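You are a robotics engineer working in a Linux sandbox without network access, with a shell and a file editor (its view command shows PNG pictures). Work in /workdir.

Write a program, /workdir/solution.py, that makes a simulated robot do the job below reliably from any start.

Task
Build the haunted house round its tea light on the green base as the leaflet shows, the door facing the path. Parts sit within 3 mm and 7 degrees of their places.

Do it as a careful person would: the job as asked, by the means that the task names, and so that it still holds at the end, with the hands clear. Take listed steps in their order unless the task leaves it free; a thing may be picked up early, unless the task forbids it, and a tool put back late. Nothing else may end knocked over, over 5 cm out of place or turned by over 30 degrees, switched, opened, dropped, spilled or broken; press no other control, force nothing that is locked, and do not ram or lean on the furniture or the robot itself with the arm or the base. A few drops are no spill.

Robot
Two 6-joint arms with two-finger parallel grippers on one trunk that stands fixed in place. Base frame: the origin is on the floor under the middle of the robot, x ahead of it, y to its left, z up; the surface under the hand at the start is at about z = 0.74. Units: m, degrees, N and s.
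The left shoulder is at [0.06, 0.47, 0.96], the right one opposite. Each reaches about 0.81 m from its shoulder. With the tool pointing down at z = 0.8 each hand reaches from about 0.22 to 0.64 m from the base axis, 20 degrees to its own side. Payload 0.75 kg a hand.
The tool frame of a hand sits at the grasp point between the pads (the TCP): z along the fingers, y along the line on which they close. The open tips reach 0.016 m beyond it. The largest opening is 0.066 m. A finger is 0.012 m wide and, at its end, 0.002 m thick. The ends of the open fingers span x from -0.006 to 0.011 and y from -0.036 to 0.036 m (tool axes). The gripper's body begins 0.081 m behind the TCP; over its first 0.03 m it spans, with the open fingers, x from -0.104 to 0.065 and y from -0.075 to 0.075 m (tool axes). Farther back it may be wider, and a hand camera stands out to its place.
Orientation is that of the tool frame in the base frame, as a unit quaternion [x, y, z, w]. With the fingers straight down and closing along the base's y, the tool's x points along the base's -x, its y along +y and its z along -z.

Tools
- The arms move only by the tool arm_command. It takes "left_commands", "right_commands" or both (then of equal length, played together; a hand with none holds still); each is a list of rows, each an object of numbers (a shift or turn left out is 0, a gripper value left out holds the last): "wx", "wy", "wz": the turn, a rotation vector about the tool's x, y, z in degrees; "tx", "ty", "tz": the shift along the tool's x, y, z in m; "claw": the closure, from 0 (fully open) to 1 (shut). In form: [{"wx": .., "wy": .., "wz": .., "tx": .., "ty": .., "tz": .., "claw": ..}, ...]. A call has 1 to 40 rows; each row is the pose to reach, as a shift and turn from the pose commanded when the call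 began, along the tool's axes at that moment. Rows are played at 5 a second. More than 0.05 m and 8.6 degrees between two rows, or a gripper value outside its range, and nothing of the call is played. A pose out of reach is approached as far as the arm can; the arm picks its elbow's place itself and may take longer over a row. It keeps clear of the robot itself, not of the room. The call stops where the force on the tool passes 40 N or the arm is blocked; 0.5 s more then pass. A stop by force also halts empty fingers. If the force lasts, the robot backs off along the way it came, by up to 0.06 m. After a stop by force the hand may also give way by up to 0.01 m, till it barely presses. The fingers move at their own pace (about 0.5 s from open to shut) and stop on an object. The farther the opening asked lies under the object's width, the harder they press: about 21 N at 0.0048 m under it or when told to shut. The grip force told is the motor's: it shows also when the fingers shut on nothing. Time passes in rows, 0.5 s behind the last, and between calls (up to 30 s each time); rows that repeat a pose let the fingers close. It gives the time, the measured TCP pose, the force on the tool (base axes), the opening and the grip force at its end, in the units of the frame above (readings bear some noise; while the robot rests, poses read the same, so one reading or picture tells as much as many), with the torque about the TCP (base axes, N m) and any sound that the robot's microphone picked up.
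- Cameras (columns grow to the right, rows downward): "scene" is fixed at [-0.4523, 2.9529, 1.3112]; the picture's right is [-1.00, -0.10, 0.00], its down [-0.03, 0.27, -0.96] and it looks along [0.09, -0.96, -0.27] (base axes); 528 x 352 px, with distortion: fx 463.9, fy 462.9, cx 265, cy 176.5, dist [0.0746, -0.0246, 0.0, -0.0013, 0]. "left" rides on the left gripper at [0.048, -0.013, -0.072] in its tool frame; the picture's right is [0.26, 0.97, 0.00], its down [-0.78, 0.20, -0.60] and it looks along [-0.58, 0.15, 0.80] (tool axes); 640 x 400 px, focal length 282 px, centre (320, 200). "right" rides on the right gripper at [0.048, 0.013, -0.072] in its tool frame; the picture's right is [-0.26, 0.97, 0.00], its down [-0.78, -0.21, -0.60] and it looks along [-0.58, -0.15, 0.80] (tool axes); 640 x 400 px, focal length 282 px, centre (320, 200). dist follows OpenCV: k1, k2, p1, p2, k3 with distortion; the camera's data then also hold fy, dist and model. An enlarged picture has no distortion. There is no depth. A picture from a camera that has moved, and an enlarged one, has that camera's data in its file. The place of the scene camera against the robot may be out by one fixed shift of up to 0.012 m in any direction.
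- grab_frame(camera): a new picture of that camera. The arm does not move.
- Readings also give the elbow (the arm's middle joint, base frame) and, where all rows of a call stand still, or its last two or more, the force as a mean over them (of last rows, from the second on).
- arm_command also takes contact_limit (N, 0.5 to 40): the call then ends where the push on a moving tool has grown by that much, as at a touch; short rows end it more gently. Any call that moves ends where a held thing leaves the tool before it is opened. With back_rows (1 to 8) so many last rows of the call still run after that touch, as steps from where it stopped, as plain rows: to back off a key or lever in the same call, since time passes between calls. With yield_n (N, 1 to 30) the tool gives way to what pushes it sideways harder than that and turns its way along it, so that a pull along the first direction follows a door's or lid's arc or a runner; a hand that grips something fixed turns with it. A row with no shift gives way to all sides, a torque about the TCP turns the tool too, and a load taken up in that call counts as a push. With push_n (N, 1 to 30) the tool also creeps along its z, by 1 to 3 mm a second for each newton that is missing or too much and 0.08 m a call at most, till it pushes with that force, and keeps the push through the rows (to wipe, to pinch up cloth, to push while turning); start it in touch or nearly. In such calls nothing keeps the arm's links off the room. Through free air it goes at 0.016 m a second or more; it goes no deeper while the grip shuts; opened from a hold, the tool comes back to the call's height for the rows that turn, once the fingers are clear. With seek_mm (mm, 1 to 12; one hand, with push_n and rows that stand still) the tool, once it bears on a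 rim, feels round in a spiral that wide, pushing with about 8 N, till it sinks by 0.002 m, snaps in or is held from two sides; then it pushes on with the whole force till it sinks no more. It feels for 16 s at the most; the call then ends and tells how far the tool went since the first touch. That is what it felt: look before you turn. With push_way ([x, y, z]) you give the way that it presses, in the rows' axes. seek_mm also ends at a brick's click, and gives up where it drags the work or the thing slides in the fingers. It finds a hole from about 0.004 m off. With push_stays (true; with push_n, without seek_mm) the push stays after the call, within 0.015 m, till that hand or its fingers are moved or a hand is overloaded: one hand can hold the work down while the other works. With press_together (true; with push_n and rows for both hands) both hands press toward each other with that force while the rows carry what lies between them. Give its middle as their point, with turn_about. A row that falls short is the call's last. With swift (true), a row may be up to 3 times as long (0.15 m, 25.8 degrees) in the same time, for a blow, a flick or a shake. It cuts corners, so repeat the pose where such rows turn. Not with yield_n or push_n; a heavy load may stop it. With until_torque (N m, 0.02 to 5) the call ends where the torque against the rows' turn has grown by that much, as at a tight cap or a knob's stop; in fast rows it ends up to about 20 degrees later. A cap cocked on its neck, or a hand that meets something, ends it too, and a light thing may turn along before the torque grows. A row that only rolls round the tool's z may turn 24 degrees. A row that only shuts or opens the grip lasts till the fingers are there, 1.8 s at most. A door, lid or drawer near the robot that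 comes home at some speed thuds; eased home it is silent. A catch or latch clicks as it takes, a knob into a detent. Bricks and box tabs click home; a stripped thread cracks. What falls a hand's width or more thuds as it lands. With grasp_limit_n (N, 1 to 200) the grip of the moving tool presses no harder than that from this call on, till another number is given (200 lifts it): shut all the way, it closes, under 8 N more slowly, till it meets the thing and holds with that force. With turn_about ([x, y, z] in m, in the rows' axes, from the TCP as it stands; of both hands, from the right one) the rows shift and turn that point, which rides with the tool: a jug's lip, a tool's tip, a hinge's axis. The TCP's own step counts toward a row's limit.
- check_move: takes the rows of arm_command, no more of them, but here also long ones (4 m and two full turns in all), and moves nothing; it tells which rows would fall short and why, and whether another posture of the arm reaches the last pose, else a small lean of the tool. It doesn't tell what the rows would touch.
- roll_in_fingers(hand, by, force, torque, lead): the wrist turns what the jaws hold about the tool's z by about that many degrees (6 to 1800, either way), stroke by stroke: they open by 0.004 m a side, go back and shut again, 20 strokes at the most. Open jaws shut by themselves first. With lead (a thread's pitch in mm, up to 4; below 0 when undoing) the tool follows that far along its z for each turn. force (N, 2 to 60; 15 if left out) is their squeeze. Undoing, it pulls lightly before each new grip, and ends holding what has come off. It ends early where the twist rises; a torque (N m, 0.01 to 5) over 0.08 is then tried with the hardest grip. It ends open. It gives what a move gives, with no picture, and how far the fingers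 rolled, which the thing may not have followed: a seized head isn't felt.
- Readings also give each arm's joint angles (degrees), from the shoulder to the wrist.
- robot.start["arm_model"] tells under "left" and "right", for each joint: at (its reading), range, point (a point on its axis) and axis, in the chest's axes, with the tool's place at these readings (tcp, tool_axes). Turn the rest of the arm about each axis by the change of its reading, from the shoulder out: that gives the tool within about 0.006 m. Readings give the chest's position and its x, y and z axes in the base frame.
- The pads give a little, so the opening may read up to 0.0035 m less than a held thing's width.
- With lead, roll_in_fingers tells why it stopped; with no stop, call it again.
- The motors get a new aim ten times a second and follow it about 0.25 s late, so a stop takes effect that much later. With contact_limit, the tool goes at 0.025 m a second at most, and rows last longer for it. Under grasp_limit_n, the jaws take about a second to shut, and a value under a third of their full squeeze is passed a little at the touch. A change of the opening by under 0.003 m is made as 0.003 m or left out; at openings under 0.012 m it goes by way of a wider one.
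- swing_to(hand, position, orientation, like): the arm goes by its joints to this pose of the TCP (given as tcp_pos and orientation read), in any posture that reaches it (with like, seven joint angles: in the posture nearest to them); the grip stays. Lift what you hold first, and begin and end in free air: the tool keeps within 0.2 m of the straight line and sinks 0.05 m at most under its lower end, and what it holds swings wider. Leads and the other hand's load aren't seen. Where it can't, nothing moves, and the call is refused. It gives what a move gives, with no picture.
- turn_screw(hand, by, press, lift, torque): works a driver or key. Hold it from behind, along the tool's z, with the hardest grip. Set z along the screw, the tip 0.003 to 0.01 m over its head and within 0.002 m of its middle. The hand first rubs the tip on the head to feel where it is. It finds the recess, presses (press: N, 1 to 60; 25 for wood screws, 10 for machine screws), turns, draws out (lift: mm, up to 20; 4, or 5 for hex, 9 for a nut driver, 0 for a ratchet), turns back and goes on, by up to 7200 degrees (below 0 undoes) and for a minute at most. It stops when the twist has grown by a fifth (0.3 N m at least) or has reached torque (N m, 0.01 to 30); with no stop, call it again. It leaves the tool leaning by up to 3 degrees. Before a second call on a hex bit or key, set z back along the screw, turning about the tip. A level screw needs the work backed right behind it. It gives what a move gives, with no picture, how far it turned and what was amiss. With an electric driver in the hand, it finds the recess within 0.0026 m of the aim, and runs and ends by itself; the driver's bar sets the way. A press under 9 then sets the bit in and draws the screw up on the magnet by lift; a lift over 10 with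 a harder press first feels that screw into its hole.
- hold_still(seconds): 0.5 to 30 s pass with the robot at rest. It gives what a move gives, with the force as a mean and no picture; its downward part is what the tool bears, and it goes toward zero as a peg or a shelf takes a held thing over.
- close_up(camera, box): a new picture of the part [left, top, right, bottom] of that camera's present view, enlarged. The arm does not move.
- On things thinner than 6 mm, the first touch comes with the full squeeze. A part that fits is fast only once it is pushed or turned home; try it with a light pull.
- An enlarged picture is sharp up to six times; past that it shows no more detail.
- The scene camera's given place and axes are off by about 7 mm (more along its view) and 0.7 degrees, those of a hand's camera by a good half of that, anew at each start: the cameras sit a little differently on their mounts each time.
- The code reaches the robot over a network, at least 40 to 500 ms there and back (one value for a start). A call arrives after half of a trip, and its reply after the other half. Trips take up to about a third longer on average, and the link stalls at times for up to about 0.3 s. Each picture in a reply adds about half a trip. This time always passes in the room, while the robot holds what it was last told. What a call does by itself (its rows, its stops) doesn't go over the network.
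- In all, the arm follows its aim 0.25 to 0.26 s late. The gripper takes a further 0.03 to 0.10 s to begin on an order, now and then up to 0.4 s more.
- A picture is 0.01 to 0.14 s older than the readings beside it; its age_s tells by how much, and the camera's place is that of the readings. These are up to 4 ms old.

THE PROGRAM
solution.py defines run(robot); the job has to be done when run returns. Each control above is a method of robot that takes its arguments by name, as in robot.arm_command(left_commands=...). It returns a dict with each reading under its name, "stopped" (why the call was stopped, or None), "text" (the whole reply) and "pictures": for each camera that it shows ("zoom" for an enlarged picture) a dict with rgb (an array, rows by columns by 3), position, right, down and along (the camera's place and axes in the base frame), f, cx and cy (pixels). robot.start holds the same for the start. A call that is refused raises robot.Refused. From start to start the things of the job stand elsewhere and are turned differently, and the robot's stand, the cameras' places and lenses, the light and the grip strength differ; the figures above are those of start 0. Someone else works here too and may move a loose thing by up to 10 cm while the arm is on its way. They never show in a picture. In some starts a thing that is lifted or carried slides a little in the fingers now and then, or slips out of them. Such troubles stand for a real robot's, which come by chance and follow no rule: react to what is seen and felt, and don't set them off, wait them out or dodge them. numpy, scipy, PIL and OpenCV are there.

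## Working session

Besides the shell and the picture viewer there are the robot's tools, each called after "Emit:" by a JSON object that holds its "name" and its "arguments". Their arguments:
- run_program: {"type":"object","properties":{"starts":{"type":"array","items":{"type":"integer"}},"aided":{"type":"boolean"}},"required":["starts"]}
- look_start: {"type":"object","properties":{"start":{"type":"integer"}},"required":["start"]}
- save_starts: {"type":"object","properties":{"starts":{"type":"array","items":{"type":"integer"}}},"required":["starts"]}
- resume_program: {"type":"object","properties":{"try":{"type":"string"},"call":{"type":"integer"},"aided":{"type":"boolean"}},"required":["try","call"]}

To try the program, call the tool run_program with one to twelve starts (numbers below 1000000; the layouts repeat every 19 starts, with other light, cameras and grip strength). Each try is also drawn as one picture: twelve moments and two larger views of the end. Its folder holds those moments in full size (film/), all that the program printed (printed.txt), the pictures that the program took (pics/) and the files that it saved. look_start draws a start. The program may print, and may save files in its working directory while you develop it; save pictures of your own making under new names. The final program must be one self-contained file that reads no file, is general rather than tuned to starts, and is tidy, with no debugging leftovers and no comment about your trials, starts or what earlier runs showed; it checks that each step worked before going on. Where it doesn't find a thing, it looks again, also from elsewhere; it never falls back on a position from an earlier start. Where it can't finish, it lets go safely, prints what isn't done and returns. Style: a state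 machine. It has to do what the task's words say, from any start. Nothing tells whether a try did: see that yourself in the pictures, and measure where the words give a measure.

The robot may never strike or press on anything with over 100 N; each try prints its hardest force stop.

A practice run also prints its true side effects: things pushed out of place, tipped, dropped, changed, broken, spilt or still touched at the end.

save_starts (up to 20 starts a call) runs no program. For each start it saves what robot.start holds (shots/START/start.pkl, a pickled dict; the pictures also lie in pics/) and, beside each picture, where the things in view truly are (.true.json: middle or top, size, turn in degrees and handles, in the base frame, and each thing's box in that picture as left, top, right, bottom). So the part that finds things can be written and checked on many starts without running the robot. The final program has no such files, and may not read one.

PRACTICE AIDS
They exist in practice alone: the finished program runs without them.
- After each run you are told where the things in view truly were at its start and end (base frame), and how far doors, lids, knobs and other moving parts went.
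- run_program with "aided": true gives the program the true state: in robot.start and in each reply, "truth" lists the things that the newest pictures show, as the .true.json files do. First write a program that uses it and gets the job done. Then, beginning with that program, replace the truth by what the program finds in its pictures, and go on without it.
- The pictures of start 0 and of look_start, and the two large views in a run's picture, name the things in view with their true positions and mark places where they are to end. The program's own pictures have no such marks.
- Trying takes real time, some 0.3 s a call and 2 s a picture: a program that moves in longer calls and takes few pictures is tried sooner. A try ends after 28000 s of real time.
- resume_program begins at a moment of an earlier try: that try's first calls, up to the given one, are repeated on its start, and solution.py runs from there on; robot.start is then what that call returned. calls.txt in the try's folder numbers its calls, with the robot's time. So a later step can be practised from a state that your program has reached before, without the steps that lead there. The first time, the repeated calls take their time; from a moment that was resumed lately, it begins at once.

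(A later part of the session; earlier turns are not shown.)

```bash
cd /workdir && cat src/a_geo.py src/c_body.py src/d_kit.py
```

```text
"""Builds the haunted house on its green base with two arms and their hand cameras.

Things are found by fitting their edges in the pictures. The arms calibrate themselves on the
base, slide it to where both reach it, and then set in one part after another, in the order
of the leaflet. Lengths are in metres and angles in radians, but shapes are drawn in mm.
"""
import contextlib
import copy
import functools
import itertools

import cv2
import numpy as np
from numpy.lib.stride_tricks import sliding_window_view
from scipy.linalg import block_diag
from scipy.spatial import ConvexHull, Delaunay
from scipy.spatial.distance import cdist
from scipy.spatial.transform import Rotation

MM = 0.001
DEG = np.pi / 180
TABLE = 0.74
UP = np.array([0.0, 0.0, 1.0])


# ---------------------------------------------------------------- frames

def rotation(axis, angle):
    R = np.zeros(np.shape(angle) + (3, 3))
    i, j = (axis + 1) % 3, (axis + 2) % 3
    R[..., axis, axis] = 1
    R[..., i, i] = R[..., j, j] = np.cos(angle)
    R[..., j, i], R[..., i, j] = np.sin(angle), -np.sin(angle)
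    return R


def rx(angle):
    return rotation(0, angle)


def ry(angle):
    return rotation(1, angle)


def rz(angle):
    return rotation(2, angle)


def frame(R, p=(0, 0, 0)):
    T = np.zeros(np.broadcast_shapes(np.shape(R)[:-2], np.shape(p)[:-1]) + (4, 4))
    T[..., :3, :3], T[..., :3, 3], T[..., 3, 3] = R, p, 1
    return T


def shift(p):
    return frame(np.eye(3), p)


def raised(T, height):
    return shift(np.multiply.outer(height, UP)) @ T


def inv(T):
    R = np.swapaxes(T[..., :3, :3], -1, -2)
    return frame(R, -(R @ T[..., :3, 3:])[..., 0])


def apply(T, points):
    """The points as the frame T carries them; many frames give as many sets of points."""
    origin = T[:3, 3] if T.ndim == 2 else T[..., None, :3, 3]
    return np.asarray(points) @ np.swapaxes(T[..., :3, :3], -1, -2) + origin


def twist(v):
    """The frame that is shifted by v[:3] and turned by the rotation vector v[3:]."""
    return frame(Rotation.from_rotvec(v[..., 3:]).as_matrix(), v[..., :3])


def untwist(T):
    return np.concatenate([T[..., :3, 3], Rotation.from_matrix(T[..., :3, :3]).as_rotvec()], -1)


def adjoint(T):
    """Turns a twist in T's own frame into one in the frame that T is given in."""
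    R = T[:3, :3]
    return np.block([[R, np.cross(T[:3, 3], R.T).T], [np.zeros((3, 3)), R]])


def norm(v):
    return np.linalg.norm(v, axis=-1)


def unit(v):
    v = np.asarray(v, float)
    return v / np.maximum(norm(v), 1e-12)[..., None]


def yaw_of(T):
    return np.arctan2(T[..., 1, 0], T[..., 0, 0])


def lean_of(T):
    return np.arccos(np.clip(T[..., 2, 2], -1, 1))


def wrap(angle):
    return (angle + np.pi) % (2 * np.pi) - np.pi


def levelled(T):
    """The frame set flat on the table."""
    return frame(rz(yaw_of(T)), np.r_[T[:2, 3], TABLE])


def grid(*axes):
    """All combinations of these values, one a row."""
    return np.stack(np.meshgrid(*axes, indexing='ij'), -1).reshape(-1, len(axes))


def spread(shifts, turns):
    """The covariance of a pose from its deviations along and about x, y, z in mm and degrees."""
    return np.diag(np.square(np.r_[np.ones(3) * shifts * MM, np.ones(3) * turns * DEG]))


def level_spread(pose, along, about, up=0.5, lean=0.2):
    """Such a covariance, in the pose's own frame, for deviations on the table."""
    R = adjoint(frame(pose[:3, :3].T))
    return R @ spread((along, along, up), (lean, lean, about)) @ R.T
from b_shape import *
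#---
# ---------------------------------------------------------------- the robot's geometry

SIDES = ('left', 'right')
OUTWARD = {'left': 1, 'right': -1}
SHOULDER = {side: np.array([0.06, 0.47 * OUTWARD[side], 0.96]) for side in SIDES}
UPPER, UPPER_BEND, FORE, HAND = 0.3059, 11.22 * DEG, 0.3, 0.2
MOUNT = {'left': twist(np.r_[0.0483, -0.0129, -0.07245, np.radians([-31.16, -23.97, 72.44])]),
         'right': twist(np.r_[0.0483, 0.0129, -0.07245, np.radians([-25.67, -33.42, 100.85])])}
FOCAL = 282.0
DOWN = np.diag([-1.0, 1.0, -1.0])
WIDEST = 0.066
PAD = np.array([0.003, 0.0, 0.008])             # where the fingers hold, in the tool's frame
FINGER = np.array([[16.4, -2, 8.5, 1], [-20, -14, 15.6, 17.6], [-45, -26, 26, 25], [-75, -26, 26, 25]])
JOINT_RANGE = np.radians([[-130, -90, 32, -168, 12, -168], [130, 69.8, 151, 168, 120, 168]])
JOINT_EASE = np.radians([10, 8, 26, 10, 22, 10])


def ease(q):
    """How well an arm works in these postures: 1 at best, below 0 where it doesn't."""
    return np.minimum((np.minimum(q - JOINT_RANGE[0], JOINT_RANGE[1] - q) / JOINT_EASE).min(-1), 1)


def motion(at, points, axes):
    """The twists, in the frame `at`, of unit turns about these axes: one column each."""
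    R = at[:3, :3]
    return np.c_[np.cross(axes, at[:3, 3] - points) @ R, axes @ R].T


class Chain:
    """An arm's geometry, with the errors of its joints' zeros, its camera's mount and its shoulder."""

    def __init__(self, side, errors=np.zeros(18)):
        self.zeros = errors[:6]
        self.mount = twist(errors[6:12]) @ MOUNT[side]
        self.root = shift(SHOULDER[side]) @ twist(errors[12:])

    def links(self, q):
        """The tool's frame, and for each joint a point on its axis and the axis' direction."""
        q = np.moveaxis(q + self.zeros, -1, 0)
        turned = self.root[:3, :3] @ rz(q[0])
        fore = turned @ ry(q[1] + q[2])
        rolled = fore @ rz(q[3])
        R = rolled @ ry(q[4]) @ rz(q[5])
        elbow = self.root[:3, 3] + (turned @ ry(q[1] + UPPER_BEND))[..., 2] * UPPER
        wrist = elbow + fore[..., 2] * FORE
        shoulder = np.broadcast_to(self.root[:3, 3], wrist.shape)
        axes = [turned[..., 2], turned[..., 1], turned[..., 1], fore[..., 2], rolled[..., 1], R[..., 2]]
        return (frame(R, wrist + HAND * R[..., 2]),
                np.stack([shoulder, shoulder, elbow, wrist, wrist, wrist], -2), np.stack(axes, -2))

    def tool(self, q):
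        return self.links(q)[0]

    def joints(self, T):
        """Joint angles for tool frames, elbow up; the arm is stretched out where it can't reach."""
        T = inv(self.root) @ T
        w = T[..., :3, 3] - HAND * T[..., :3, 2]
        bend = np.arccos(np.clip(((w * w).sum(-1) - UPPER ** 2 - FORE ** 2) / (2 * UPPER * FORE), -1, 1))
        turn = np.arctan2(w[..., 1], w[..., 0])
        lift = np.arctan2(norm(w[..., :2]), w[..., 2]) - np.arctan2(FORE * np.sin(bend), UPPER + FORE * np.cos(bend))
        M = ry(-lift - bend) @ rz(-turn) @ T[..., :3, :3]
        return np.stack([turn, lift - UPPER_BEND, bend + UPPER_BEND, np.arctan2(M[..., 1, 2], M[..., 0, 2]),
                         lean_of(M), np.arctan2(M[..., 2, 1], -M[..., 2, 0])], -1) - self.zeros

    def sharpen(self, q, T):
        """The joint angles that agree best with their readings q and with the tool frame read, T."""
        tool, points, axes = self.links(q)
        J, doubt = motion(tool, points, axes), spread(0.13, 0.055)
        return q + J.T @ np.linalg.solve(J @ J.T + doubt / (0.03 * DEG) ** 2, untwist(inv(tool) @ T))

    def body(self, q, balls):
        """Where a hand's balls and those of its forearm are in these postures, and their radii."""
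        tool, points, axes = self.links(q)
        back = np.arange(1, 5)[:, None] * 0.06
        fore = points[..., None, 3, :] - back * axes[..., None, 3, :]
        return np.concatenate([apply(tool, balls[:, :3]), fore], -2), np.r_[balls[:, 3], [0.045] * len(back)]

    def looking(self, eye, point, roll=0.0):
        """The postures in which the camera at `eye` has the point in the part of its view that
        the fingers leave free."""
        ahead = unit(point - eye)
        left = unit(np.cross(UP, ahead))
        R = np.stack([left, np.cross(ahead, left), ahead], -1) @ rz(roll) @ rx(-17 * DEG)
        return self.joints(frame(R, eye) @ inv(self.mount))

    def lookouts(self, point, distances, heights):
        """Postures with ease that look at the point from these distances and heights (degrees)."""
        sideways = np.radians(np.arange(-90, 91, 22.5))
        far, high, bearing, roll = grid(distances, np.radians(heights), sideways, sideways[::2]).T
        home = self.root[:3, 3] - point
        eyes = point + far[:, None] * (rz(np.arctan2(home[1], home[0]) + bearing) @ ry(-high))[..., 0]
        postures = self.looking(eyes, point, roll)
        return postures[ease(postures) > 0.3]


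def above(tools, height):
    """The tool frames, each raised as far as needed to keep its fingertips at this height."""
    tips = apply(tools, np.array([[x, 0, FINGER[0, 0]] for x in FINGER[0, 1:3]]) * MM)
    return raised(tools, np.maximum(height - tips[..., 2].min(-1), 0))


@functools.lru_cache
def finger_shape(opening):
    """The fingers as they hide things from the cameras."""
    shape = Shape()
    for k in (-1, 1):
        rings = [level(rect(b - a, t, (a + b) / 2, k * (opening / MM + t) / 2), z) for z, a, b, t in FINGER]
        shape.lump(*rings[:2]).lump(*rings[1:])
    return shape


def arm_shape(opening, elbow):
    """A hand and its forearm, in the tool's frame."""
    shape = Shape().join(finger_shape(opening), np.eye(4))
    for outline, front, back in ((rect(50, 156), -72, -120), (rect(182, 66, -17), -68, -128), (rect(90, 90), -120, -240)):
        shape.lump(level(outline, front), level(outline, back))
    cube = grid(*[(-35, 35)] * 3)
    return shape.lump(cube - UP * HAND / MM, cube + elbow / MM)


@functools.lru_cache
def hand_balls(opening):
    """Balls (x, y, z, radius) in the tool's frame that cover a hand with its two cameras."""
    balls = [(0, y, -96, 24) for y in np.linspace(-55, 55, 6)]
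    balls += [(x, y, -101, 26) for x in (-35, -60, -82) for y in (-10, 10)]
    balls += [(56, -14, -84, 19), (56, 14, -84, 19), (30, 0, -96, 22), *[(0, 0, z, 42) for z in (-130, -165, -200)]]
    for z in (16.4, 11, 5, -2, -10, -19, -29, -40, -52, -66):
        a, b, t = (np.interp(-z, -FINGER[:, 0], FINGER[:, k]) for k in (1, 2, 3))
        r = min(t / 2, 6)
        for x, y in grid(np.linspace(a + r / 2, b - r / 2, 3), np.unique([r, t - r])):
            balls += [(x, k * (opening / MM / 2 + y), min(z, 16.4 - r), r) for k in (-1, 1)]
    return np.array(balls) * MM
from c_body import *
#---
# ---------------------------------------------------------------- the kit

def spot(x=0.0, y=0.0, z=0.0, turn=0.0):
    """A frame given in mm and degrees about z."""
    return frame(rz(turn * DEG), np.array([x, y, z]) * MM)


def pinch(width, x=0.0, y=0.0, z=0.0, turn=0.0, cost=0.0, most=130, roll=0.0):
    """A place to hold a thing: the pads meet there along y, turned about z and rolled about x,
    and the hand may come in up to `most` degrees from straight above."""
    frames = [spot(x, y, z, turn) @ frame(rx(roll * DEG) @ ry(a * DEG) @ DOWN @ rz(flip)) @ shift(-PAD)
              for a in range(-most, most + 1, 10) for flip in (0, np.pi)]
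    return [(T, width * MM, cost) for T in frames]


def resting_poses(shape, turns):
    """The ways in which the shape lies firmly on a table, over the origin; upright comes first."""
    centre, downs = shape.filling(shape.radius / 12).mean(0), [-UP]
    for plane in ConvexHull(shape.corners).equations:
        down, depth = plane[:3], -plane[:3] @ centre - plane[3]
        flat = (shape.corners - centre) @ laid(down).T
        support = cv2.convexHull(flat[flat[:, 2] < 0.4 * MM - depth, :2].astype(np.float32))
        if (cv2.pointPolygonTest(support, (0, 0), True) > 0.09 * depth + 0.5 * MM
                and (turns[:, :3, :3] @ down @ np.transpose(downs)).max() < np.cos(12 * DEG)):
            downs.append(down)
    poses = [frame(laid(down)) @ shift(-shape.middle) for down in downs]
    return [raised(T, -apply(T, shape.corners)[:, 2].min()) for T in poses]


def laid(down):
    """A rotation that turns this direction down."""
    return ry(np.arccos(np.clip(-down[2], -1, 1))) @ rz(-np.arctan2(down[1], down[0]) * (abs(down[2]) < 0.999))


class Kind:
    """What all things of one kind share. Each stands on the origin of its frame, front to -y."""

    def __init__(self, name, shape, colours, turns=1, pinches=(), entry=10):
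        self.name, self.shape, self.colours = name, shape, colours
        self.turns = frame(rz(np.arange(turns) * 2 * np.pi / turns))     # leave it the same
        self.entry = entry * MM                 # how far it goes into its seat
        grips = sum(pinches, [])
        self.grips, self.widths, self.costs = (np.array([g[k] for g in grips]) for k in range(3))
        self.rests = resting_poses(shape, self.turns) if grips else [np.eye(4)]
        inner = shape.filling(10 * MM)
        outer = np.unique(np.r_[shape.corners, shape.edges[:, :2].mean(1)].round(3), axis=0)
        outer = outer[np.unique(np.floor(outer / (5 * MM)), axis=0, return_index=True)[1]]
        self.balls = np.r_[np.c_[inner, np.full(len(inner), 4 * MM)], np.c_[outer, np.full(len(outer), MM)]]


def peg(w, d, top):
    return [level(rect(w - 2.2, d - 2.2), 0), level(rect(w, d), 2.5), level(rect(w, d), top)]


def plate(w, d, r):
    return Shape().loft(level(rect(w, d, r=r), 0), level(rect(w, d, r=r), 14))


def base_kind():
    shape = plate(190, 150, 12)
    for x, y in grid((-36, 36), (-16, 56)):
        shape.mark(level(rect(17, 17, x, y), 14))
    shape.mark(level(circle(22.5, 0, 20), 18)).mark(level(circle(19.3, 0, 20), 18))
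    shape.lump(level(circle(22.5, 0, 20, 16), 13), level(circle(22.5, 0, 20, 16), 18))
    for x, y in ((0, -30), (3, -45), (-2, -60)):
        shape.mark(level(rect(22, 11, x, y, 3), 14.4))
    shape.mark(level(rect(19, 9, -66, -50), 14)).mark(level(rect(27, 9, 62, -50), 14))
    webs = [(55, 0, y, 90, 0) for y in (-16, 56)] + [(55, x, 20, 0, 0) for x in (-36, 36)]
    webs += [(50.5, x, y, 90, 0.2) for x, y in grid((-69.75, 69.75), (-16, 56))]
    webs += [(10.5, x, 69.75, 0, 0.25) for x in (-36, 36)] + [(20.5, x, -64.75, 0, 0.4) for x in (-66, 62)]
    kind = Kind('base', shape, ['green'], 1, [pinch(w, x, y, 8, turn, cost, 40) for w, x, y, turn, cost in webs])
    kind.grips, kind.rests = above(kind.grips @ shift(-6 * MM * UP), 8.5 * MM), kind.rests[:1]
    return kind


def leaflet_kind():
    sheet = Shape().loft(upright(rect(420, 297, 0, 148.5), 0), upright(rect(420, 297, 0, 148.5), 1))
    prints = [[(-194.5, 214.5), (-163.5, 239), (-107, 217), (-135, 191)], rect(88, 67.5, 150, 43, 5)]
    for outline in prints + [rect(400, 259.5, 0, 136), rect(200, 259.5, 0, 136), rect(400, 87, 0, 136.5)]:
        sheet.mark(upright(np.array(outline), 0), np.array([0.0, -1, 0]))
    return Kind('leaflet', Shape().join(sheet, frame(rx(-28.5 * DEG), (0, 0, 5 * MM))), ['green', 'cream'])


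def post_rack_kind():
    shape = plate(170, 150, 5)
    for x in (10, 55):
        shape.mark(level(rect(13, 13, x, -58), 14))
    return Kind('post holder', shape, ['grey'])


def light_kind():
    shape = Shape()
    shape.loft(*[level(circle(r), z) for r, z in ((17.5, 0), (18.5, 1), (18.5, 16), (17.5, 17))], marked=False)
    flame = ((2.3, 17), (4.3, 22.3), (3.7, 27.9), (0.6, 36))
    shape.loft(*[level(circle(r, n=12), z) for r, z in flame], marked=False)
    pinches = [pinch(37, z=15.5, turn=a, most=60) for a in range(0, 180, 30)]
    return Kind('tea light', shape, ['cream', 'orange'], 12, pinches, 4)


def post_kind():
    shape = Shape().loft(*peg(16, 16, 10), ends=(True, False))
    for w, x, y in [(8, 0, 0)] + [(5.1, x, y) for x, y in grid((-5.45, 5.45), (-5.45, 5.45))]:
        rings = [level(rect(w - less, w - less, x, y), z) for less, z in ((0, 10), (0, 74.1), (2.4, 76))]
        shape.loft(*rings, ends=(False, True))
    pinches = [pinch(16, z=z, turn=a, cost=cost) for a in (0, 90) for z, cost in ((62, 0), (68, 0.05), (45, 0.2))]
    return Kind('post', shape, ['dark'], 4, pinches)


def wall_pinches():
    return [pinch(5, z=55), pinch(5, z=60, cost=0.1), pinch(63, z=42, turn=90, cost=1)]


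def wall_kind():
    shape = Shape().loft(level(rect(63, 5), 0), level(rect(63, 5), 64))
    for x in (-12, 12):
        shape.mark_faces(arch(19, 16, 50, x), 2.7)
    return Kind('window wall', shape, ['purple', 'orange'], 2, wall_pinches(), 66)


def door_kind():
    doorway = arch(24, 0, 42.2)
    shape = Shape().cutout(np.vstack([doorway, [[-31.5, 0], [-31.5, 64], [31.5, 64], [31.5, 0]]]), 5)
    shape.mark_faces(arch(28, 0, 44.2), 2.7, closed=False)
    return Kind('door wall', shape, ['purple', 'orange'], 2, wall_pinches(), 66)


def storey_kind():
    skirt, box = rect(100, 100), rect(58, 44)
    shape = Shape().loft(level(skirt, 0), level(skirt, 9), level(box, 19))
    shape.loft(level(box, 19), level(box, 53.7), level(rect(55, 41), 56), ends=(False, True))
    for x in (-16, 0, 16):
        shape.mark_faces(arch(9, 26, 44, x), 22.2)
    shape.mark_faces(arch(9, 26, 44), 29.2, 90 * DEG).mark(level(rect(89.5, 89.5), 0), -UP)
    pinches = [pinch(44, z=44), pinch(58, z=44, turn=90, cost=0.25)]
    return Kind('upper storey', shape, ['purple', 'dark', 'orange'], 2, pinches, 6)


def roof_kind():
    eaves, ridge = rect(78, 56), rect(78, 20)
    shape = Shape().loft(level(eaves, 0), level(eaves, 9), level(ridge, 26))
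    shape.loft(level(ridge, 26), level(ridge, 36), ends=(False, True))
    for w, d, x in ((13, 13, -26), (15, 9, 0), (13, 13, 26)):
        shape.mark(level(rect(w, d, x), 36))
    shape.mark(level(rect(59, 45), 0), -UP)
    pinches = [pinch(20, z=34), pinch(56, z=11, cost=0.3)]
    return Kind('roof', shape, ['dark', 'grey'], 2, pinches, 6)


def chimney_kind():
    shape = Shape().loft(*peg(12, 12, 22), ends=(True, False))
    shape.loft(level(rect(15, 15), 22), level(rect(15, 15), 31.7)).mark(level(rect(9.6, 9.6), 32))
    pinches = [pinch(w, z=27, turn=a + b, cost=cost) for w, a, cost in ((15, 0, 0), (21, 45, 0.5)) for b in (0, 90)]
    pinches += [pinch(32, z=16, turn=a, cost=0.5, most=30, roll=90) for a in range(0, 360, 90)]
    return Kind('chimney', shape, ['red'], 4, pinches)


def bat_kind():
    wing = [(4.5, 11), (4.5, 42), (5, 44), (9, 42.6), (13, 48.4), (19, 47.4), (21, 53.4), (26, 58.2),
            (13, 62), (4.9, 54.3), (4.5, 62), (0, 57.3)]
    shape = Shape().loft(*peg(14, 8, 11)).cutout(mirrored(wing), 8)
    for x in (-2.2, 2.2):
        shape.mark_faces(circle(1.3, x, 53.4, 8), 4.2)
    pinches = [pinch(8, z=50), pinch(9, z=32, turn=90, cost=0.4)]
    return Kind('bat', shape, ['dark'], 1, pinches)


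def tree_kind():
    outline = [(9, 11), (4.5, 37), (15.8, 46.6), (15.8, 48.4), (21.8, 57.9), (21.4, 59.7), (18.7, 59.6),
               (12.6, 50), (2.9, 42.7), (5.3, 66), (4.8, 67.8), (1.5, 67.9), (0.8, 65.5), (-1.8, 42.4),
               (-10.1, 50.6), (-11.3, 63.7), (-14.4, 63.4), (-14, 52.5), (-22.2, 54.2), (-22.4, 51.4),
               (-16.4, 49.2), (-4.5, 37), (-9, 11)]
    shape = Shape().loft(*peg(18, 8, 11), ends=(True, False)).cutout(np.array(outline), 8)
    pinches = [pinch(8, z=40), pinch(8, 2, 0, 56, cost=0.1), pinch(8, -14, 0, 54, cost=0.2),
               pinch(8, 15, 0, 52, cost=0.3), pinch(11.5, z=30, turn=90, cost=0.6)]
    return Kind('tree', shape, ['brown'], 1, pinches)


def stone_kind():
    shape = Shape().loft(*peg(26, 8, 3), ends=(True, False)).cutout(arch(26, 2.5, 44), 8)
    cross = [(1.3, 19.6), (1.3, 31.6), (6.5, 31.6), (6.5, 34.4), (1.3, 34.4), (1.3, 38.5)]
    shape.mark_faces(mirrored(cross), 4.1)
    pinches = [pinch(8, z=35), pinch(8, z=40, cost=0.1), pinch(26, z=31, turn=90, cost=0.2)]
    return Kind('gravestone', shape, ['grey'], 1, pinches)


BASE, LEAFLET = base_kind(), leaflet_kind()
POST_RACK, WALL_RACK = post_rack_kind(), Kind('wall holder', plate(82, 130, 5), ['grey'])
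LIGHT, POST, WALL, DOOR = light_kind(), post_kind(), wall_kind(), door_kind()
STOREY, ROOF, CHIMNEY = storey_kind(), roof_kind(), chimney_kind()
BAT, TREE, STONE = bat_kind(), tree_kind(), stone_kind()

PLATES = BASE, POST_RACK, WALL_RACK
RACKED = {POST_RACK: [(POST, spot(x, 58, 4)) for x in (-66, -22, 22, 66)]
          + [(TREE, spot(-45, 0, 4)), (BAT, spot(40, 0, 4)), (STONE, spot(-55, -58, 4))],
          WALL_RACK: [(DOOR, spot(0, -48, 4))] + [(WALL, spot(0, y, 4)) for y in (-16, 16, 48)]}

# The leaflet's steps: each part, what it rests on, and where.
STEPS = [[(LIGHT, BASE, spot(0, 20, 14))],
         [(POST, BASE, spot(x, y, 4)) for x, y in grid((-36, 36), (-16, 56))],
         [(WALL, BASE, spot(x, y, 14, a)) for x, y, a in ((-36, 20, 90), (0, 56, 0), (36, 20, 90))],
         [(DOOR, BASE, spot(0, -16, 14))],
         [(STOREY, BASE, spot(0, 20, 74))],
         [(ROOF, STOREY, spot(0, 0, 50))],
         [(CHIMNEY, ROOF, spot(x, 0, 26)) for x in (-26, 26)],
         [(BAT, ROOF, spot(0, 0, 26))],
         [(TREE, BASE, spot(-66, -50, 4)), (STONE, BASE, spot(62, -50, 4))]]
```

```bash
cd /workdir && cat src/b_shape.py src/e_vis.py
```

```text
from a_geo import *
#---
# ---------------------------------------------------------------- shapes

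def rect(w, d, x=0.0, y=0.0, r=0.0):
    """The outline of a rectangle about (x, y), with corners rounded by r."""
    out = []
    for k, (sx, sy) in enumerate([(1, 1), (-1, 1), (-1, -1), (1, -1)]):
        for a in (k + np.linspace(0, 1, 5 if r else 1)) * np.pi / 2:
            out.append([x + sx * (w / 2 - r) + r * np.cos(a), y + sy * (d / 2 - r) + r * np.sin(a)])
    return np.array(out)


def circle(r, x=0.0, y=0.0, n=32):
    a = np.arange(n) * 2 * np.pi / n
    return np.c_[x + r * np.cos(a), y + r * np.sin(a)]


def arch(w, bottom, top, x=0.0):
    bow = circle(w / 2, x, top - w / 2, 20)[:11]
    return np.vstack([[x + w / 2, bottom], bow, [x - w / 2, bottom]])


def mirrored(half):
    """An outline from its right half, listed from the bottom up."""
    half = np.array(half, float)
    return np.vstack([half, half[half[:, 0] > 0][::-1] * [-1, 1]])


def level(outline, z):
    return np.c_[outline, np.full(len(outline), float(z))]


def upright(outline, y):
    return np.c_[outline[:, 0], np.full(len(outline), float(y)), outline[:, 1]]


def area_normal(ring):
    return unit(np.cross(ring, np.roll(ring, -1, 0)).sum(0))


class Shape:
    """A body as edges to find in pictures and as convex lumps that hide and collide."""

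    def __init__(self):
        self.edges = np.zeros((0, 4, 3))        # two ends and the normals of the two faces
        self.marked = np.zeros(0, bool)         # shows even where it is no outline
        self.lumps = []                         # corners of each
        self.planes, self.starts = np.zeros((0, 4)), []

    def add_edges(self, a, b, n1, n2, marked=None):
        rows = np.stack(np.broadcast_arrays(a * MM, b * MM, n1, n2), 1)
        if marked is None:
            marked = (rows[:, 2] * rows[:, 3]).sum(1) < np.cos(35 * DEG)
        self.edges = np.concatenate([self.edges, rows])
        self.marked = np.r_[self.marked, np.broadcast_to(marked, len(rows))]

    def add_lumps(self, lumps, planes, starts):
        self.starts += [len(self.planes) + k for k in starts]
        self.planes = np.vstack([self.planes, planes])
        self.lumps += lumps
        self.corners = np.vstack(self.lumps)
        self.low, self.high = self.corners.min(0), self.corners.max(0)
        self.middle = (self.low + self.high) / 2
        self.radius = norm(self.corners - self.middle).max()
        return self

    def lump(self, *rings):
        points = np.vstack(rings) * MM
        hull = ConvexHull(points)
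        box = np.r_[np.c_[np.eye(3), -points.max(0)], np.c_[-np.eye(3), points.min(0)]]
        planes = np.unique(np.r_[hull.equations, box].round(6), axis=0)
        return self.add_lumps([points[hull.vertices]], planes, [0])

    def loft(self, *rings, ends=(True, True), marked=None, convex=True):
        """The body through these outlines, which follow each other along their normal."""
        rings = np.array(rings)
        if area_normal(rings[0]) @ (rings[-1].mean(0) - rings[0].mean(0)) < 0:
            rings = rings[:, ::-1]
        ahead = np.roll(rings, -1, 1)
        sides = unit(np.cross(ahead[:-1] - rings[1:], ahead[1:] - rings[:-1]))
        faces = [-area_normal(rings[0])] + list(sides) + [area_normal(rings[-1])]
        for k in range(len(rings)):
            if (k > 0 or ends[0]) and (k < len(rings) - 1 or ends[1]):
                self.add_edges(rings[k], ahead[k], faces[k], faces[k + 1], marked)
        for k, side in enumerate(sides):
            self.add_edges(rings[k], rings[k + 1], side, np.roll(side, 1, 0), marked)
        return self.lump(*rings) if convex else self

    def cutout(self, outline, thickness):
        """A flat figure that stands in the x-z plane."""
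        front, back = upright(outline, -thickness / 2), upright(outline, thickness / 2)
        self.loft(front, back, convex=False)
        for corners in Delaunay(outline).simplices:
            middle = tuple(outline[corners].mean(0))
            if cv2.pointPolygonTest(outline.astype(np.float32), middle, True) > 0.05:
                self.lump(front[corners], back[corners])
        return self

    def mark(self, ring, normal=UP, closed=True):
        """An outline on a face: paint, or the rim of a socket."""
        a, b = (ring, np.roll(ring, -1, 0)) if closed else (ring[:-1], ring[1:])
        self.add_edges(a, b, normal, normal, True)
        return self

    def mark_faces(self, outline, y, turn=0.0, closed=True):
        """The same outline on the front and on the back."""
        for k in (-1, 1):
            self.mark(upright(outline, k * y) @ rz(turn).T, k * rz(turn)[:, 1], closed)
        return self

    def join(self, other, pose):
        """Takes in another shape that stands at this pose."""
        edges = other.edges @ pose[:3, :3].T
        edges[:, :2] += pose[:3, 3]
        self.edges, self.marked = np.r_[self.edges, edges], np.r_[self.marked, other.marked]
        return self.add_lumps([apply(pose, c) for c in other.lumps], other.planes @ inv(pose), other.starts)

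    def clearance(self, points, enough=0.06):
        """About how far these points lie outside the body, exactly only up to `enough`."""
        gap = np.maximum(self.low - points, points - self.high).max(-1)
        near = gap < enough
        if near.any():
            each = points[near] @ self.planes[:, :3].T + self.planes[:, 3]
            gap[near] = np.maximum.reduceat(each, self.starts, 1).min(1)
        return gap

    def hides(self, eye, points, margin):
        """Which points lie behind the body, grown by margin, as seen from eye."""
        rays = points - eye
        nearest = np.clip(rays @ (self.middle - eye) / (rays * rays).sum(1), 0, 1)
        hidden = norm(eye + nearest[:, None] * rays - self.middle) < self.radius + 2 * abs(margin)
        if hidden.any():
            rate = rays[hidden] @ self.planes[:, :3].T
            rate[np.abs(rate) < 1e-12] = 1e-12
            t = (margin - self.planes[:, :3] @ eye - self.planes[:, 3]) / rate
            enter = np.maximum.reduceat(np.where(rate < 0, t, 0.0), self.starts, 1)
            leave = np.minimum.reduceat(np.where(rate > 0, t, 1.0), self.starts, 1)
            hidden[hidden] = (np.maximum(enter, 0) < np.minimum(leave, 1)).any(1)
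        return hidden

    def filling(self, step):
        """Points of a grid of about that step which lie in the body."""
        counts = np.ceil((self.high - self.low) / step).astype(int)
        points = grid(*[np.linspace(a, b, 2 * n + 1)[1::2] for a, b, n in zip(self.low, self.high, counts)])
        return points[self.clearance(points) < 0]
from d_kit import *
#---
# ---------------------------------------------------------------- pictures

# Hue (degrees), saturation and brightness of each colour, taking the table for white.
COLOURS = {'green': ((75, 130), (0.33, 1), (0.15, 9)), 'purple': ((240, 305), (0.24, 1), (0.1, 9)),
           'red': ((-15, 10), (0.42, 1), (0.2, 9)), 'brown': ((8, 35), (0.28, 1), (0.1, 0.7)),
           'orange': ((12, 60), (0.3, 1), (0.4, 9)), 'dark': ((-40, 320), (0, 0.5), (0, 0.45)),
           'grey': ((-40, 320), (0, 0.2), (0.3, 0.8)), 'cream': ((-40, 320), (0, 0.3), (1.1, 9)),
           'table': ((-40, 320), (0, 0.17), (0.62, 1.25))}
WORKTOP = np.array([[0.2, -0.56], [0.78, 0.56]])


class View:
    """What a hand camera sees from one pose of its tool."""

    def __init__(self, tool, mount, fingers):
        self.f, self.centre, self.size = FOCAL, np.array([319.5, 199.5]), np.array([640, 400])
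        self.fingers, self.blockers = fingers, []
        self.put(tool, mount)

    def put(self, tool, mount):
        self.tool, self.camera = tool, tool @ mount
        self.eye, self.inward = self.camera[:3, 3], inv(self.camera)

    def among(self, bodies):
        """The same view with these bodies in the way, too."""
        view = copy.copy(self)
        view.blockers = self.blockers + [(body.shape, body.pose) for body in bodies]
        return view

    def project(self, points):
        P = apply(self.inward, points)
        return P[..., :2] / np.maximum(P[..., 2:], 1e-3) * self.f + self.centre

    def onto(self, uv, height=TABLE):
        """Where the rays through these pixels come down to a height, or else end far off."""
        xy = (np.asarray(uv, float) - self.centre) / self.f
        rays = xy @ self.camera[:3, :2].T + self.camera[:3, 2]
        return self.eye + rays / np.maximum(rays[..., 2:] / (height - self.eye[2]), 0.5)

    def scale(self, point):
        """Pixels to the metre at this point."""
        return self.f / np.maximum(apply(self.inward, point)[..., 2], 0.02)

    def sees(self, points):
        uv = self.project(points)
        seen = ((uv >= 3) & (uv <= self.size - 4)).all(-1) & (apply(self.inward, points)[:, 2] > 0.02)
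        for shape, pose in [(self.fingers, self.tool)] + self.blockers:
            if seen.any():
                back = inv(pose)
                margin = MM if shape is self.fingers else 0.2 * MM
                seen[seen] = ~shape.hides(apply(back, self.eye), apply(back, points[seen]), margin)
        return seen

    def edge_points(self, shape, pose, spacing=6.0):
        """Points on the shape's visible edges (own frame), their normals in the picture,
        and whether they lie on its outline, where the normal points outward."""
        eye = apply(inv(pose), self.eye)
        a, b, n1, n2 = shape.edges.transpose(1, 0, 2)
        sight = unit(eye - (a + b) / 2)
        f1, f2 = (n1 * sight).sum(1), (n2 * sight).sum(1)
        outline = (f1 > 0) != (f2 > 0)
        shown = outline | (shape.marked & (np.minimum(f1, f2) > 0.1))
        run = self.project(apply(pose, b)) - self.project(apply(pose, a))
        due = np.where(shown & (norm(run) > 0.7), np.minimum(norm(run), 1500) / spacing, 0)
        count = np.diff(np.r_[0, np.cumsum(due)].round()).astype(int)
        k = np.repeat(np.arange(len(a)), count)
        s = (np.arange(len(k)) - np.repeat(np.cumsum(count) - count, count) + 0.5) / count[k]
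        points = a[k] + s[:, None] * (b - a)[k]
        seen = self.sees(apply(pose, points))
        seen[seen] = ~shape.hides(eye, points[seen], -0.3 * MM)
        k, points = k[seen], points[seen]
        normals = unit(run)[k][:, ::-1] * [1, -1]
        outward = self.project(apply(pose, points + 1e-4 * (n1 + n2)[k])) - self.project(apply(pose, points))
        normals[(outward * normals).sum(1) < 0] *= -1
        return points, normals, outline[k]

    def rates(self, pose, points, normals):
        """How fast these edge points move along their normals as the pose is twisted."""
        seen = self.inward @ pose
        P = apply(seen, points)
        grad = np.c_[normals, -(P[:, :2] * normals).sum(1) / P[:, 2]] * (self.f / P[:, 2:]) @ seen[:3, :3]
        return np.c_[grad, np.cross(points, grad)]

    def jitter(self, pose):
        """The covariance that the doubt about the camera's own pose lends to a pose seen by it."""
        lever = adjoint(inv(pose) @ self.camera)
        return lever @ spread(0.2, 0.05) @ lever.T


class Picture(View):
    def __init__(self, data, side, q, tool, mount, fingers, white):
        super().__init__(tool, mount, fingers)
        self.side, self.q = side, q
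        self.rgb = np.ascontiguousarray(np.asarray(data['rgb'])[..., :3])
        self.f, self.centre = float(data['f']), np.array([data['cx'], data['cy']], float) - 0.5
        self.size = np.array(self.rgb.shape[1::-1])
        self.smooth = cv2.GaussianBlur(self.rgb.astype(np.float32), (0, 0), 0.8)
        self.white = self.table_colour(white)
        self.hsv = cv2.cvtColor(cv2.GaussianBlur(self.smooth, (0, 0), 0.8) / self.white, cv2.COLOR_RGB2HSV)
        self.hsv[self.hsv[..., 0] > 320, 0] -= 360
        self.hsv[..., 2] /= self.shade()

    def pixels(self, step):
        return np.stack(np.meshgrid(*[np.arange(step // 2, n, step) for n in self.size]), -1)

    def colour_at(self, uv):
        return cv2.remap(self.smooth, uv.astype(np.float32), None, cv2.INTER_LINEAR, borderMode=cv2.BORDER_REPLICATE)

    def table_colour(self, earlier):
        uv = self.pixels(8)
        at = self.onto(uv)[..., :2]
        colours = self.colour_at(uv)[((at > WORKTOP[0]) & (at < WORKTOP[1])).all(-1)]
        ratios = colours / earlier
        pale = colours[(ratios.min(1) > 0.7 * ratios.max(1)) & (ratios.max(1) > 0.55)]
        return np.median(pale[pale.sum(1) >= np.median(pale.sum(1))], 0) if len(pale) > 200 else earlier

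    def shade(self):
        """How bright the table is round each pixel."""
        bright = self.hsv[4::8, 4::8, 2]
        pale = np.float32((self.hsv[4::8, 4::8, 1] < 0.17) & (bright > 0.55))
        weight, total = (cv2.GaussianBlur(image, (0, 0), self.f / 80) + 0.02 for image in (pale, pale * bright))
        return cv2.resize(total / weight, tuple(self.size))

    def mask(self, colours):
        return np.any([cv2.inRange(self.hsv, *np.array(COLOURS[name], float).T) for name in colours], 0)

    def shows(self, colours, uv):
        """Which of these pixels have one of the colours."""
        u, v = np.clip(uv.round().astype(int), 0, self.size - 1).T
        return self.mask(colours)[v, u]

    def hints(self, shape, colours, places):
        """The few among these places on the table where such a thing may stand, the likeliest first."""
        uv = self.pixels(4)
        free = self.sees(self.onto(uv).reshape(-1, 3)).reshape(uv.shape[:2]).astype(np.uint8)
        free = cv2.resize(cv2.erode(free, np.ones((3, 3))), tuple(self.size), interpolation=cv2.INTER_NEAREST)
        sums = np.dstack([cv2.integral(free), cv2.integral(free * self.mask(colours))])
        middles = places + UP * shape.middle[2]
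        at, half = self.project(middles), 0.6 * shape.radius * self.scale(middles)[:, None]

        def box(half):
            (a, b), (c, d) = np.clip([at - half, at + half], 0, self.size).round().astype(int).transpose(0, 2, 1)
            return sums[d, c] - sums[d, a] - sums[b, c] + sums[b, a]

        inner, ring = box(half), box(1.9 * half) - box(1.2 * half)
        score = inner[:, 1] / (inner[:, 0] + 1) - 1.5 * ring[:, 1] / (ring[:, 0] + 1)
        score[inner[:, 0] < 2.4 * half[:, 0] ** 2] = 0
        found = []
        while score.max() > 0.1 and len(found) < 3:
            found.append(places[score.argmax()])
            score[norm(places - found[-1]) < shape.radius] = 0
        return found

    def steps(self, uv, normals, reach):
        """The strongest steps of colour across each point: offsets (px) and strengths."""
        t = np.arange(-reach - 2, reach + 3.0)
        line = uv[:, None] + t[:, None] * normals[:, None]
        colour = sum(self.colour_at(line + k * normals[:, None, ::-1] * [1, -1]) for k in (-1.5, 0, 1.5)) / 3
        g = norm(colour[:, 2:] - colour[:, :-2]) / 2
        left, mid, right = g[:, :-2], g[:, 1:-1], g[:, 2:]
        peak = np.where((mid > left) & (mid >= right) & (mid > 1.5), mid, 0)
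        offset = t[2:-2] + 0.5 * (left - right) / np.minimum(left - 2 * mid + right, -1e-6)
        best = np.argsort(-peak, 1)[:, :4]
        return np.take_along_axis(offset, best, 1), np.take_along_axis(peak, best, 1)


class Trace:
    """A shape's edge points in one picture, each with the steps of colour near it."""

    def __init__(self, picture, shape, pose, reach):
        self.picture = picture
        self.spacing = np.clip(shape.radius * picture.scale(apply(pose, shape.middle)) / 12, 2, 6)
        self.points, self.normals, _ = picture.edge_points(shape, pose, self.spacing)
        if len(self.points):
            self.uv = picture.project(apply(pose, self.points))
            self.offsets, strengths = picture.steps(self.uv, self.normals, reach)
            self.trust = strengths / (strengths + 5) * np.sqrt(strengths / np.maximum(strengths[:, :1], 1e-6))

    def misfit(self, pose, scale):
        """How far each point lies from its likeliest step (px), and how much that counts."""
        moved = ((self.picture.project(apply(pose, self.points)) - self.uv) * self.normals).sum(1)
        errors = moved[:, None] - self.offsets
        weights = self.trust * np.clip(1 - (errors / scale) ** 2, 0, 1) ** 2
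        return errors[np.arange(len(errors)), weights.argmax(1)], weights.max(1)


class Fit:
    """A shape's pose in some pictures; it is expected near a pose that is good to `cov`."""

    def __init__(self, pictures, shape, pose, cov, expected=None):
        self.pictures, self.shape, self.pose, self.cov = pictures, shape, pose, cov
        self.expected, self.prior = pose if expected is None else expected, np.linalg.inv(cov)
        self.count = self.met = 0               # edge points looked for, and found

    @property
    def share(self):
        return self.met / (self.count + 4)

    @property
    def good(self):
        return self.share > 0.62 and self.count > 30

    @property
    def worth(self):
        return (self.met / (self.count + 4) - 0.55) * np.sqrt(self.count)

    def tint(self, colours):
        """How much of the shape's rim has these colours in the first picture."""
        picture = self.pictures[0]
        points, normals, outline = picture.edge_points(self.shape, self.pose, 3)
        inside = picture.project(apply(self.pose, points)) - 2.5 * normals
        return picture.shows(colours, inside[outline]).sum() / (outline.sum() + 1)


def fit_edges(fits, doubt):
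    """Moves the shapes, which may be off by `doubt`, till their edges lie on those of the
    pictures. All cameras but the first may give a little."""
    cameras = [picture.camera for picture in fits[0].pictures]
    drifts = np.zeros((len(cameras), 6))
    prior = block_diag(*[fit.prior for fit in fits], *[np.linalg.inv(spread(1, 0.15) * (1 if k else 1e-6))
                                                       for k in range(len(cameras))])
    first = int(np.clip(doubt * fits[0].pictures[0].scale(fits[0].pose[:3, 3]), 4, 24))

    def seen(i, k):
        return cameras[k] @ twist(drifts[k]) @ inv(cameras[k]) @ fits[i].pose

    for reach in sorted({first, (first + 4) // 2, (first + 12) // 4, 4, 3}, reverse=True):
        traces = [(i, k, Trace(picture, fit.shape, seen(i, k), reach))
                  for i, fit in enumerate(fits) for k, picture in enumerate(fit.pictures)]
        for scale in np.array([1.3, 1.0, 0.75, 0.55, 0.5]) * reach:
            H = prior.copy()
            g = prior @ np.r_[[untwist(inv(fit.expected) @ fit.pose) for fit in fits], drifts].ravel()
            tally = np.zeros((len(fits), 2), int)
            for i, k, trace in traces:
                if len(trace.points):
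                    pose = seen(i, k)
                    e, w = trace.misfit(pose, scale)
                    J = trace.picture.rates(pose, trace.points, trace.normals)
                    J = np.c_[J, J @ adjoint(inv(pose) @ cameras[k])]
                    weighted = J.T * w * trace.spacing / 1.5 / scale ** 2
                    used = np.r_[6 * i + np.arange(6), 6 * (len(fits) + k) + np.arange(6)]
                    H[np.ix_(used, used)] += weighted @ J
                    g[used] += weighted @ e
                    tally[i] += len(e), ((w > 0.08) & (np.abs(e) < 1.2)).sum()
            cov = np.linalg.inv(H)
            steps = -(cov @ g).reshape(-1, 6)
            drifts += steps[len(fits):]
            for i, fit in enumerate(fits):
                fit.pose, fit.cov = fit.pose @ twist(steps[i]), cov[6 * i:6 * i + 6, 6 * i:6 * i + 6]
                fit.count, fit.met = tally[i]
    return fits


def search(picture, shape, colours, poses, window):
    """Slides the shape on the level by up to `window` from each of these poses, which lie
    together. Returns (score, pose) for each, the best first."""
    middle = apply(poses[0], shape.middle)
    scale = picture.scale(middle)
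    cell = max(1.0, shape.radius * scale / 32)
    n = int(np.ceil(window * scale / cell))
    half = int(1.6 * shape.radius * scale / cell) + 5
    corner = picture.project(middle) - (half + n) * cell
    if not np.all(np.abs(corner) < 3000):
        return []
    warp = np.c_[np.eye(2), -corner] / cell
    size = (2 * (half + n) + 1,) * 2
    small, tint = (cv2.warpAffine(cv2.GaussianBlur(image, (0, 0), 0.45 * cell), warp, size,
                                  borderMode=cv2.BORDER_REPLICATE)
                   for image in (picture.smooth, picture.mask(colours).astype(np.float32)))
    gy, gx = np.gradient(small, axis=(0, 1))
    across = np.array([norm(gx * np.cos(a) + gy * np.sin(a)) for a in np.arange(8) * np.pi / 8], np.float32)
    most = across.max(0) + 1e-6
    answers = [cv2.blur(cv2.dilate(a, np.ones((3, 3))), (3, 3)) for a in (across / most) ** 8 * most ** 2 / (most ** 2 + 25)]
    windows = sliding_window_view(np.array(answers + [tint]), (2 * n + 1,) * 2, (1, 2))

    def mean(layer, at):
        u, v = np.clip(at.round().astype(int) - n, 0, 2 * half).T
        return windows[layer, v, u].sum(0) / (len(at) + 6)

    found = []
    for pose in poses:
        points, normals, outline = picture.edge_points(shape, pose, 2.5 * cell)
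        at = (picture.project(apply(pose, points)) - corner) / cell
        way = np.round(np.arctan2(normals[:, 1], normals[:, 0]) * 8 / np.pi).astype(int) % 8
        score = mean(way, at) + 0.4 * mean(8, (at - 1.5 * normals)[outline]) - 0.2 * mean(8, (at + 2 * normals)[outline])
        v, u = np.unravel_index(score.argmax(), score.shape)
        here = apply(pose, shape.middle)
        there = picture.onto(picture.project(here) + (np.array([u, v]) - n) * cell, here[2])
        found.append((float(score.max()), shift(there - here) @ pose))
    return sorted(found, key=lambda f: -f[0])


def find(picture, shape, colours, poses, window, doubts):
    """The best fit that a search from these poses leads to; `doubts` as for level_spread."""
    fits = [fit_edges([Fit([picture], shape, pose, level_spread(pose, *doubts))], shape.radius / 10)[0]
            for _, pose in search(picture, shape, colours, poses, window)[:4]]
    return max(fits, key=lambda fit: fit.worth, default=Fit([picture], shape, poses[0], np.eye(6)))
```

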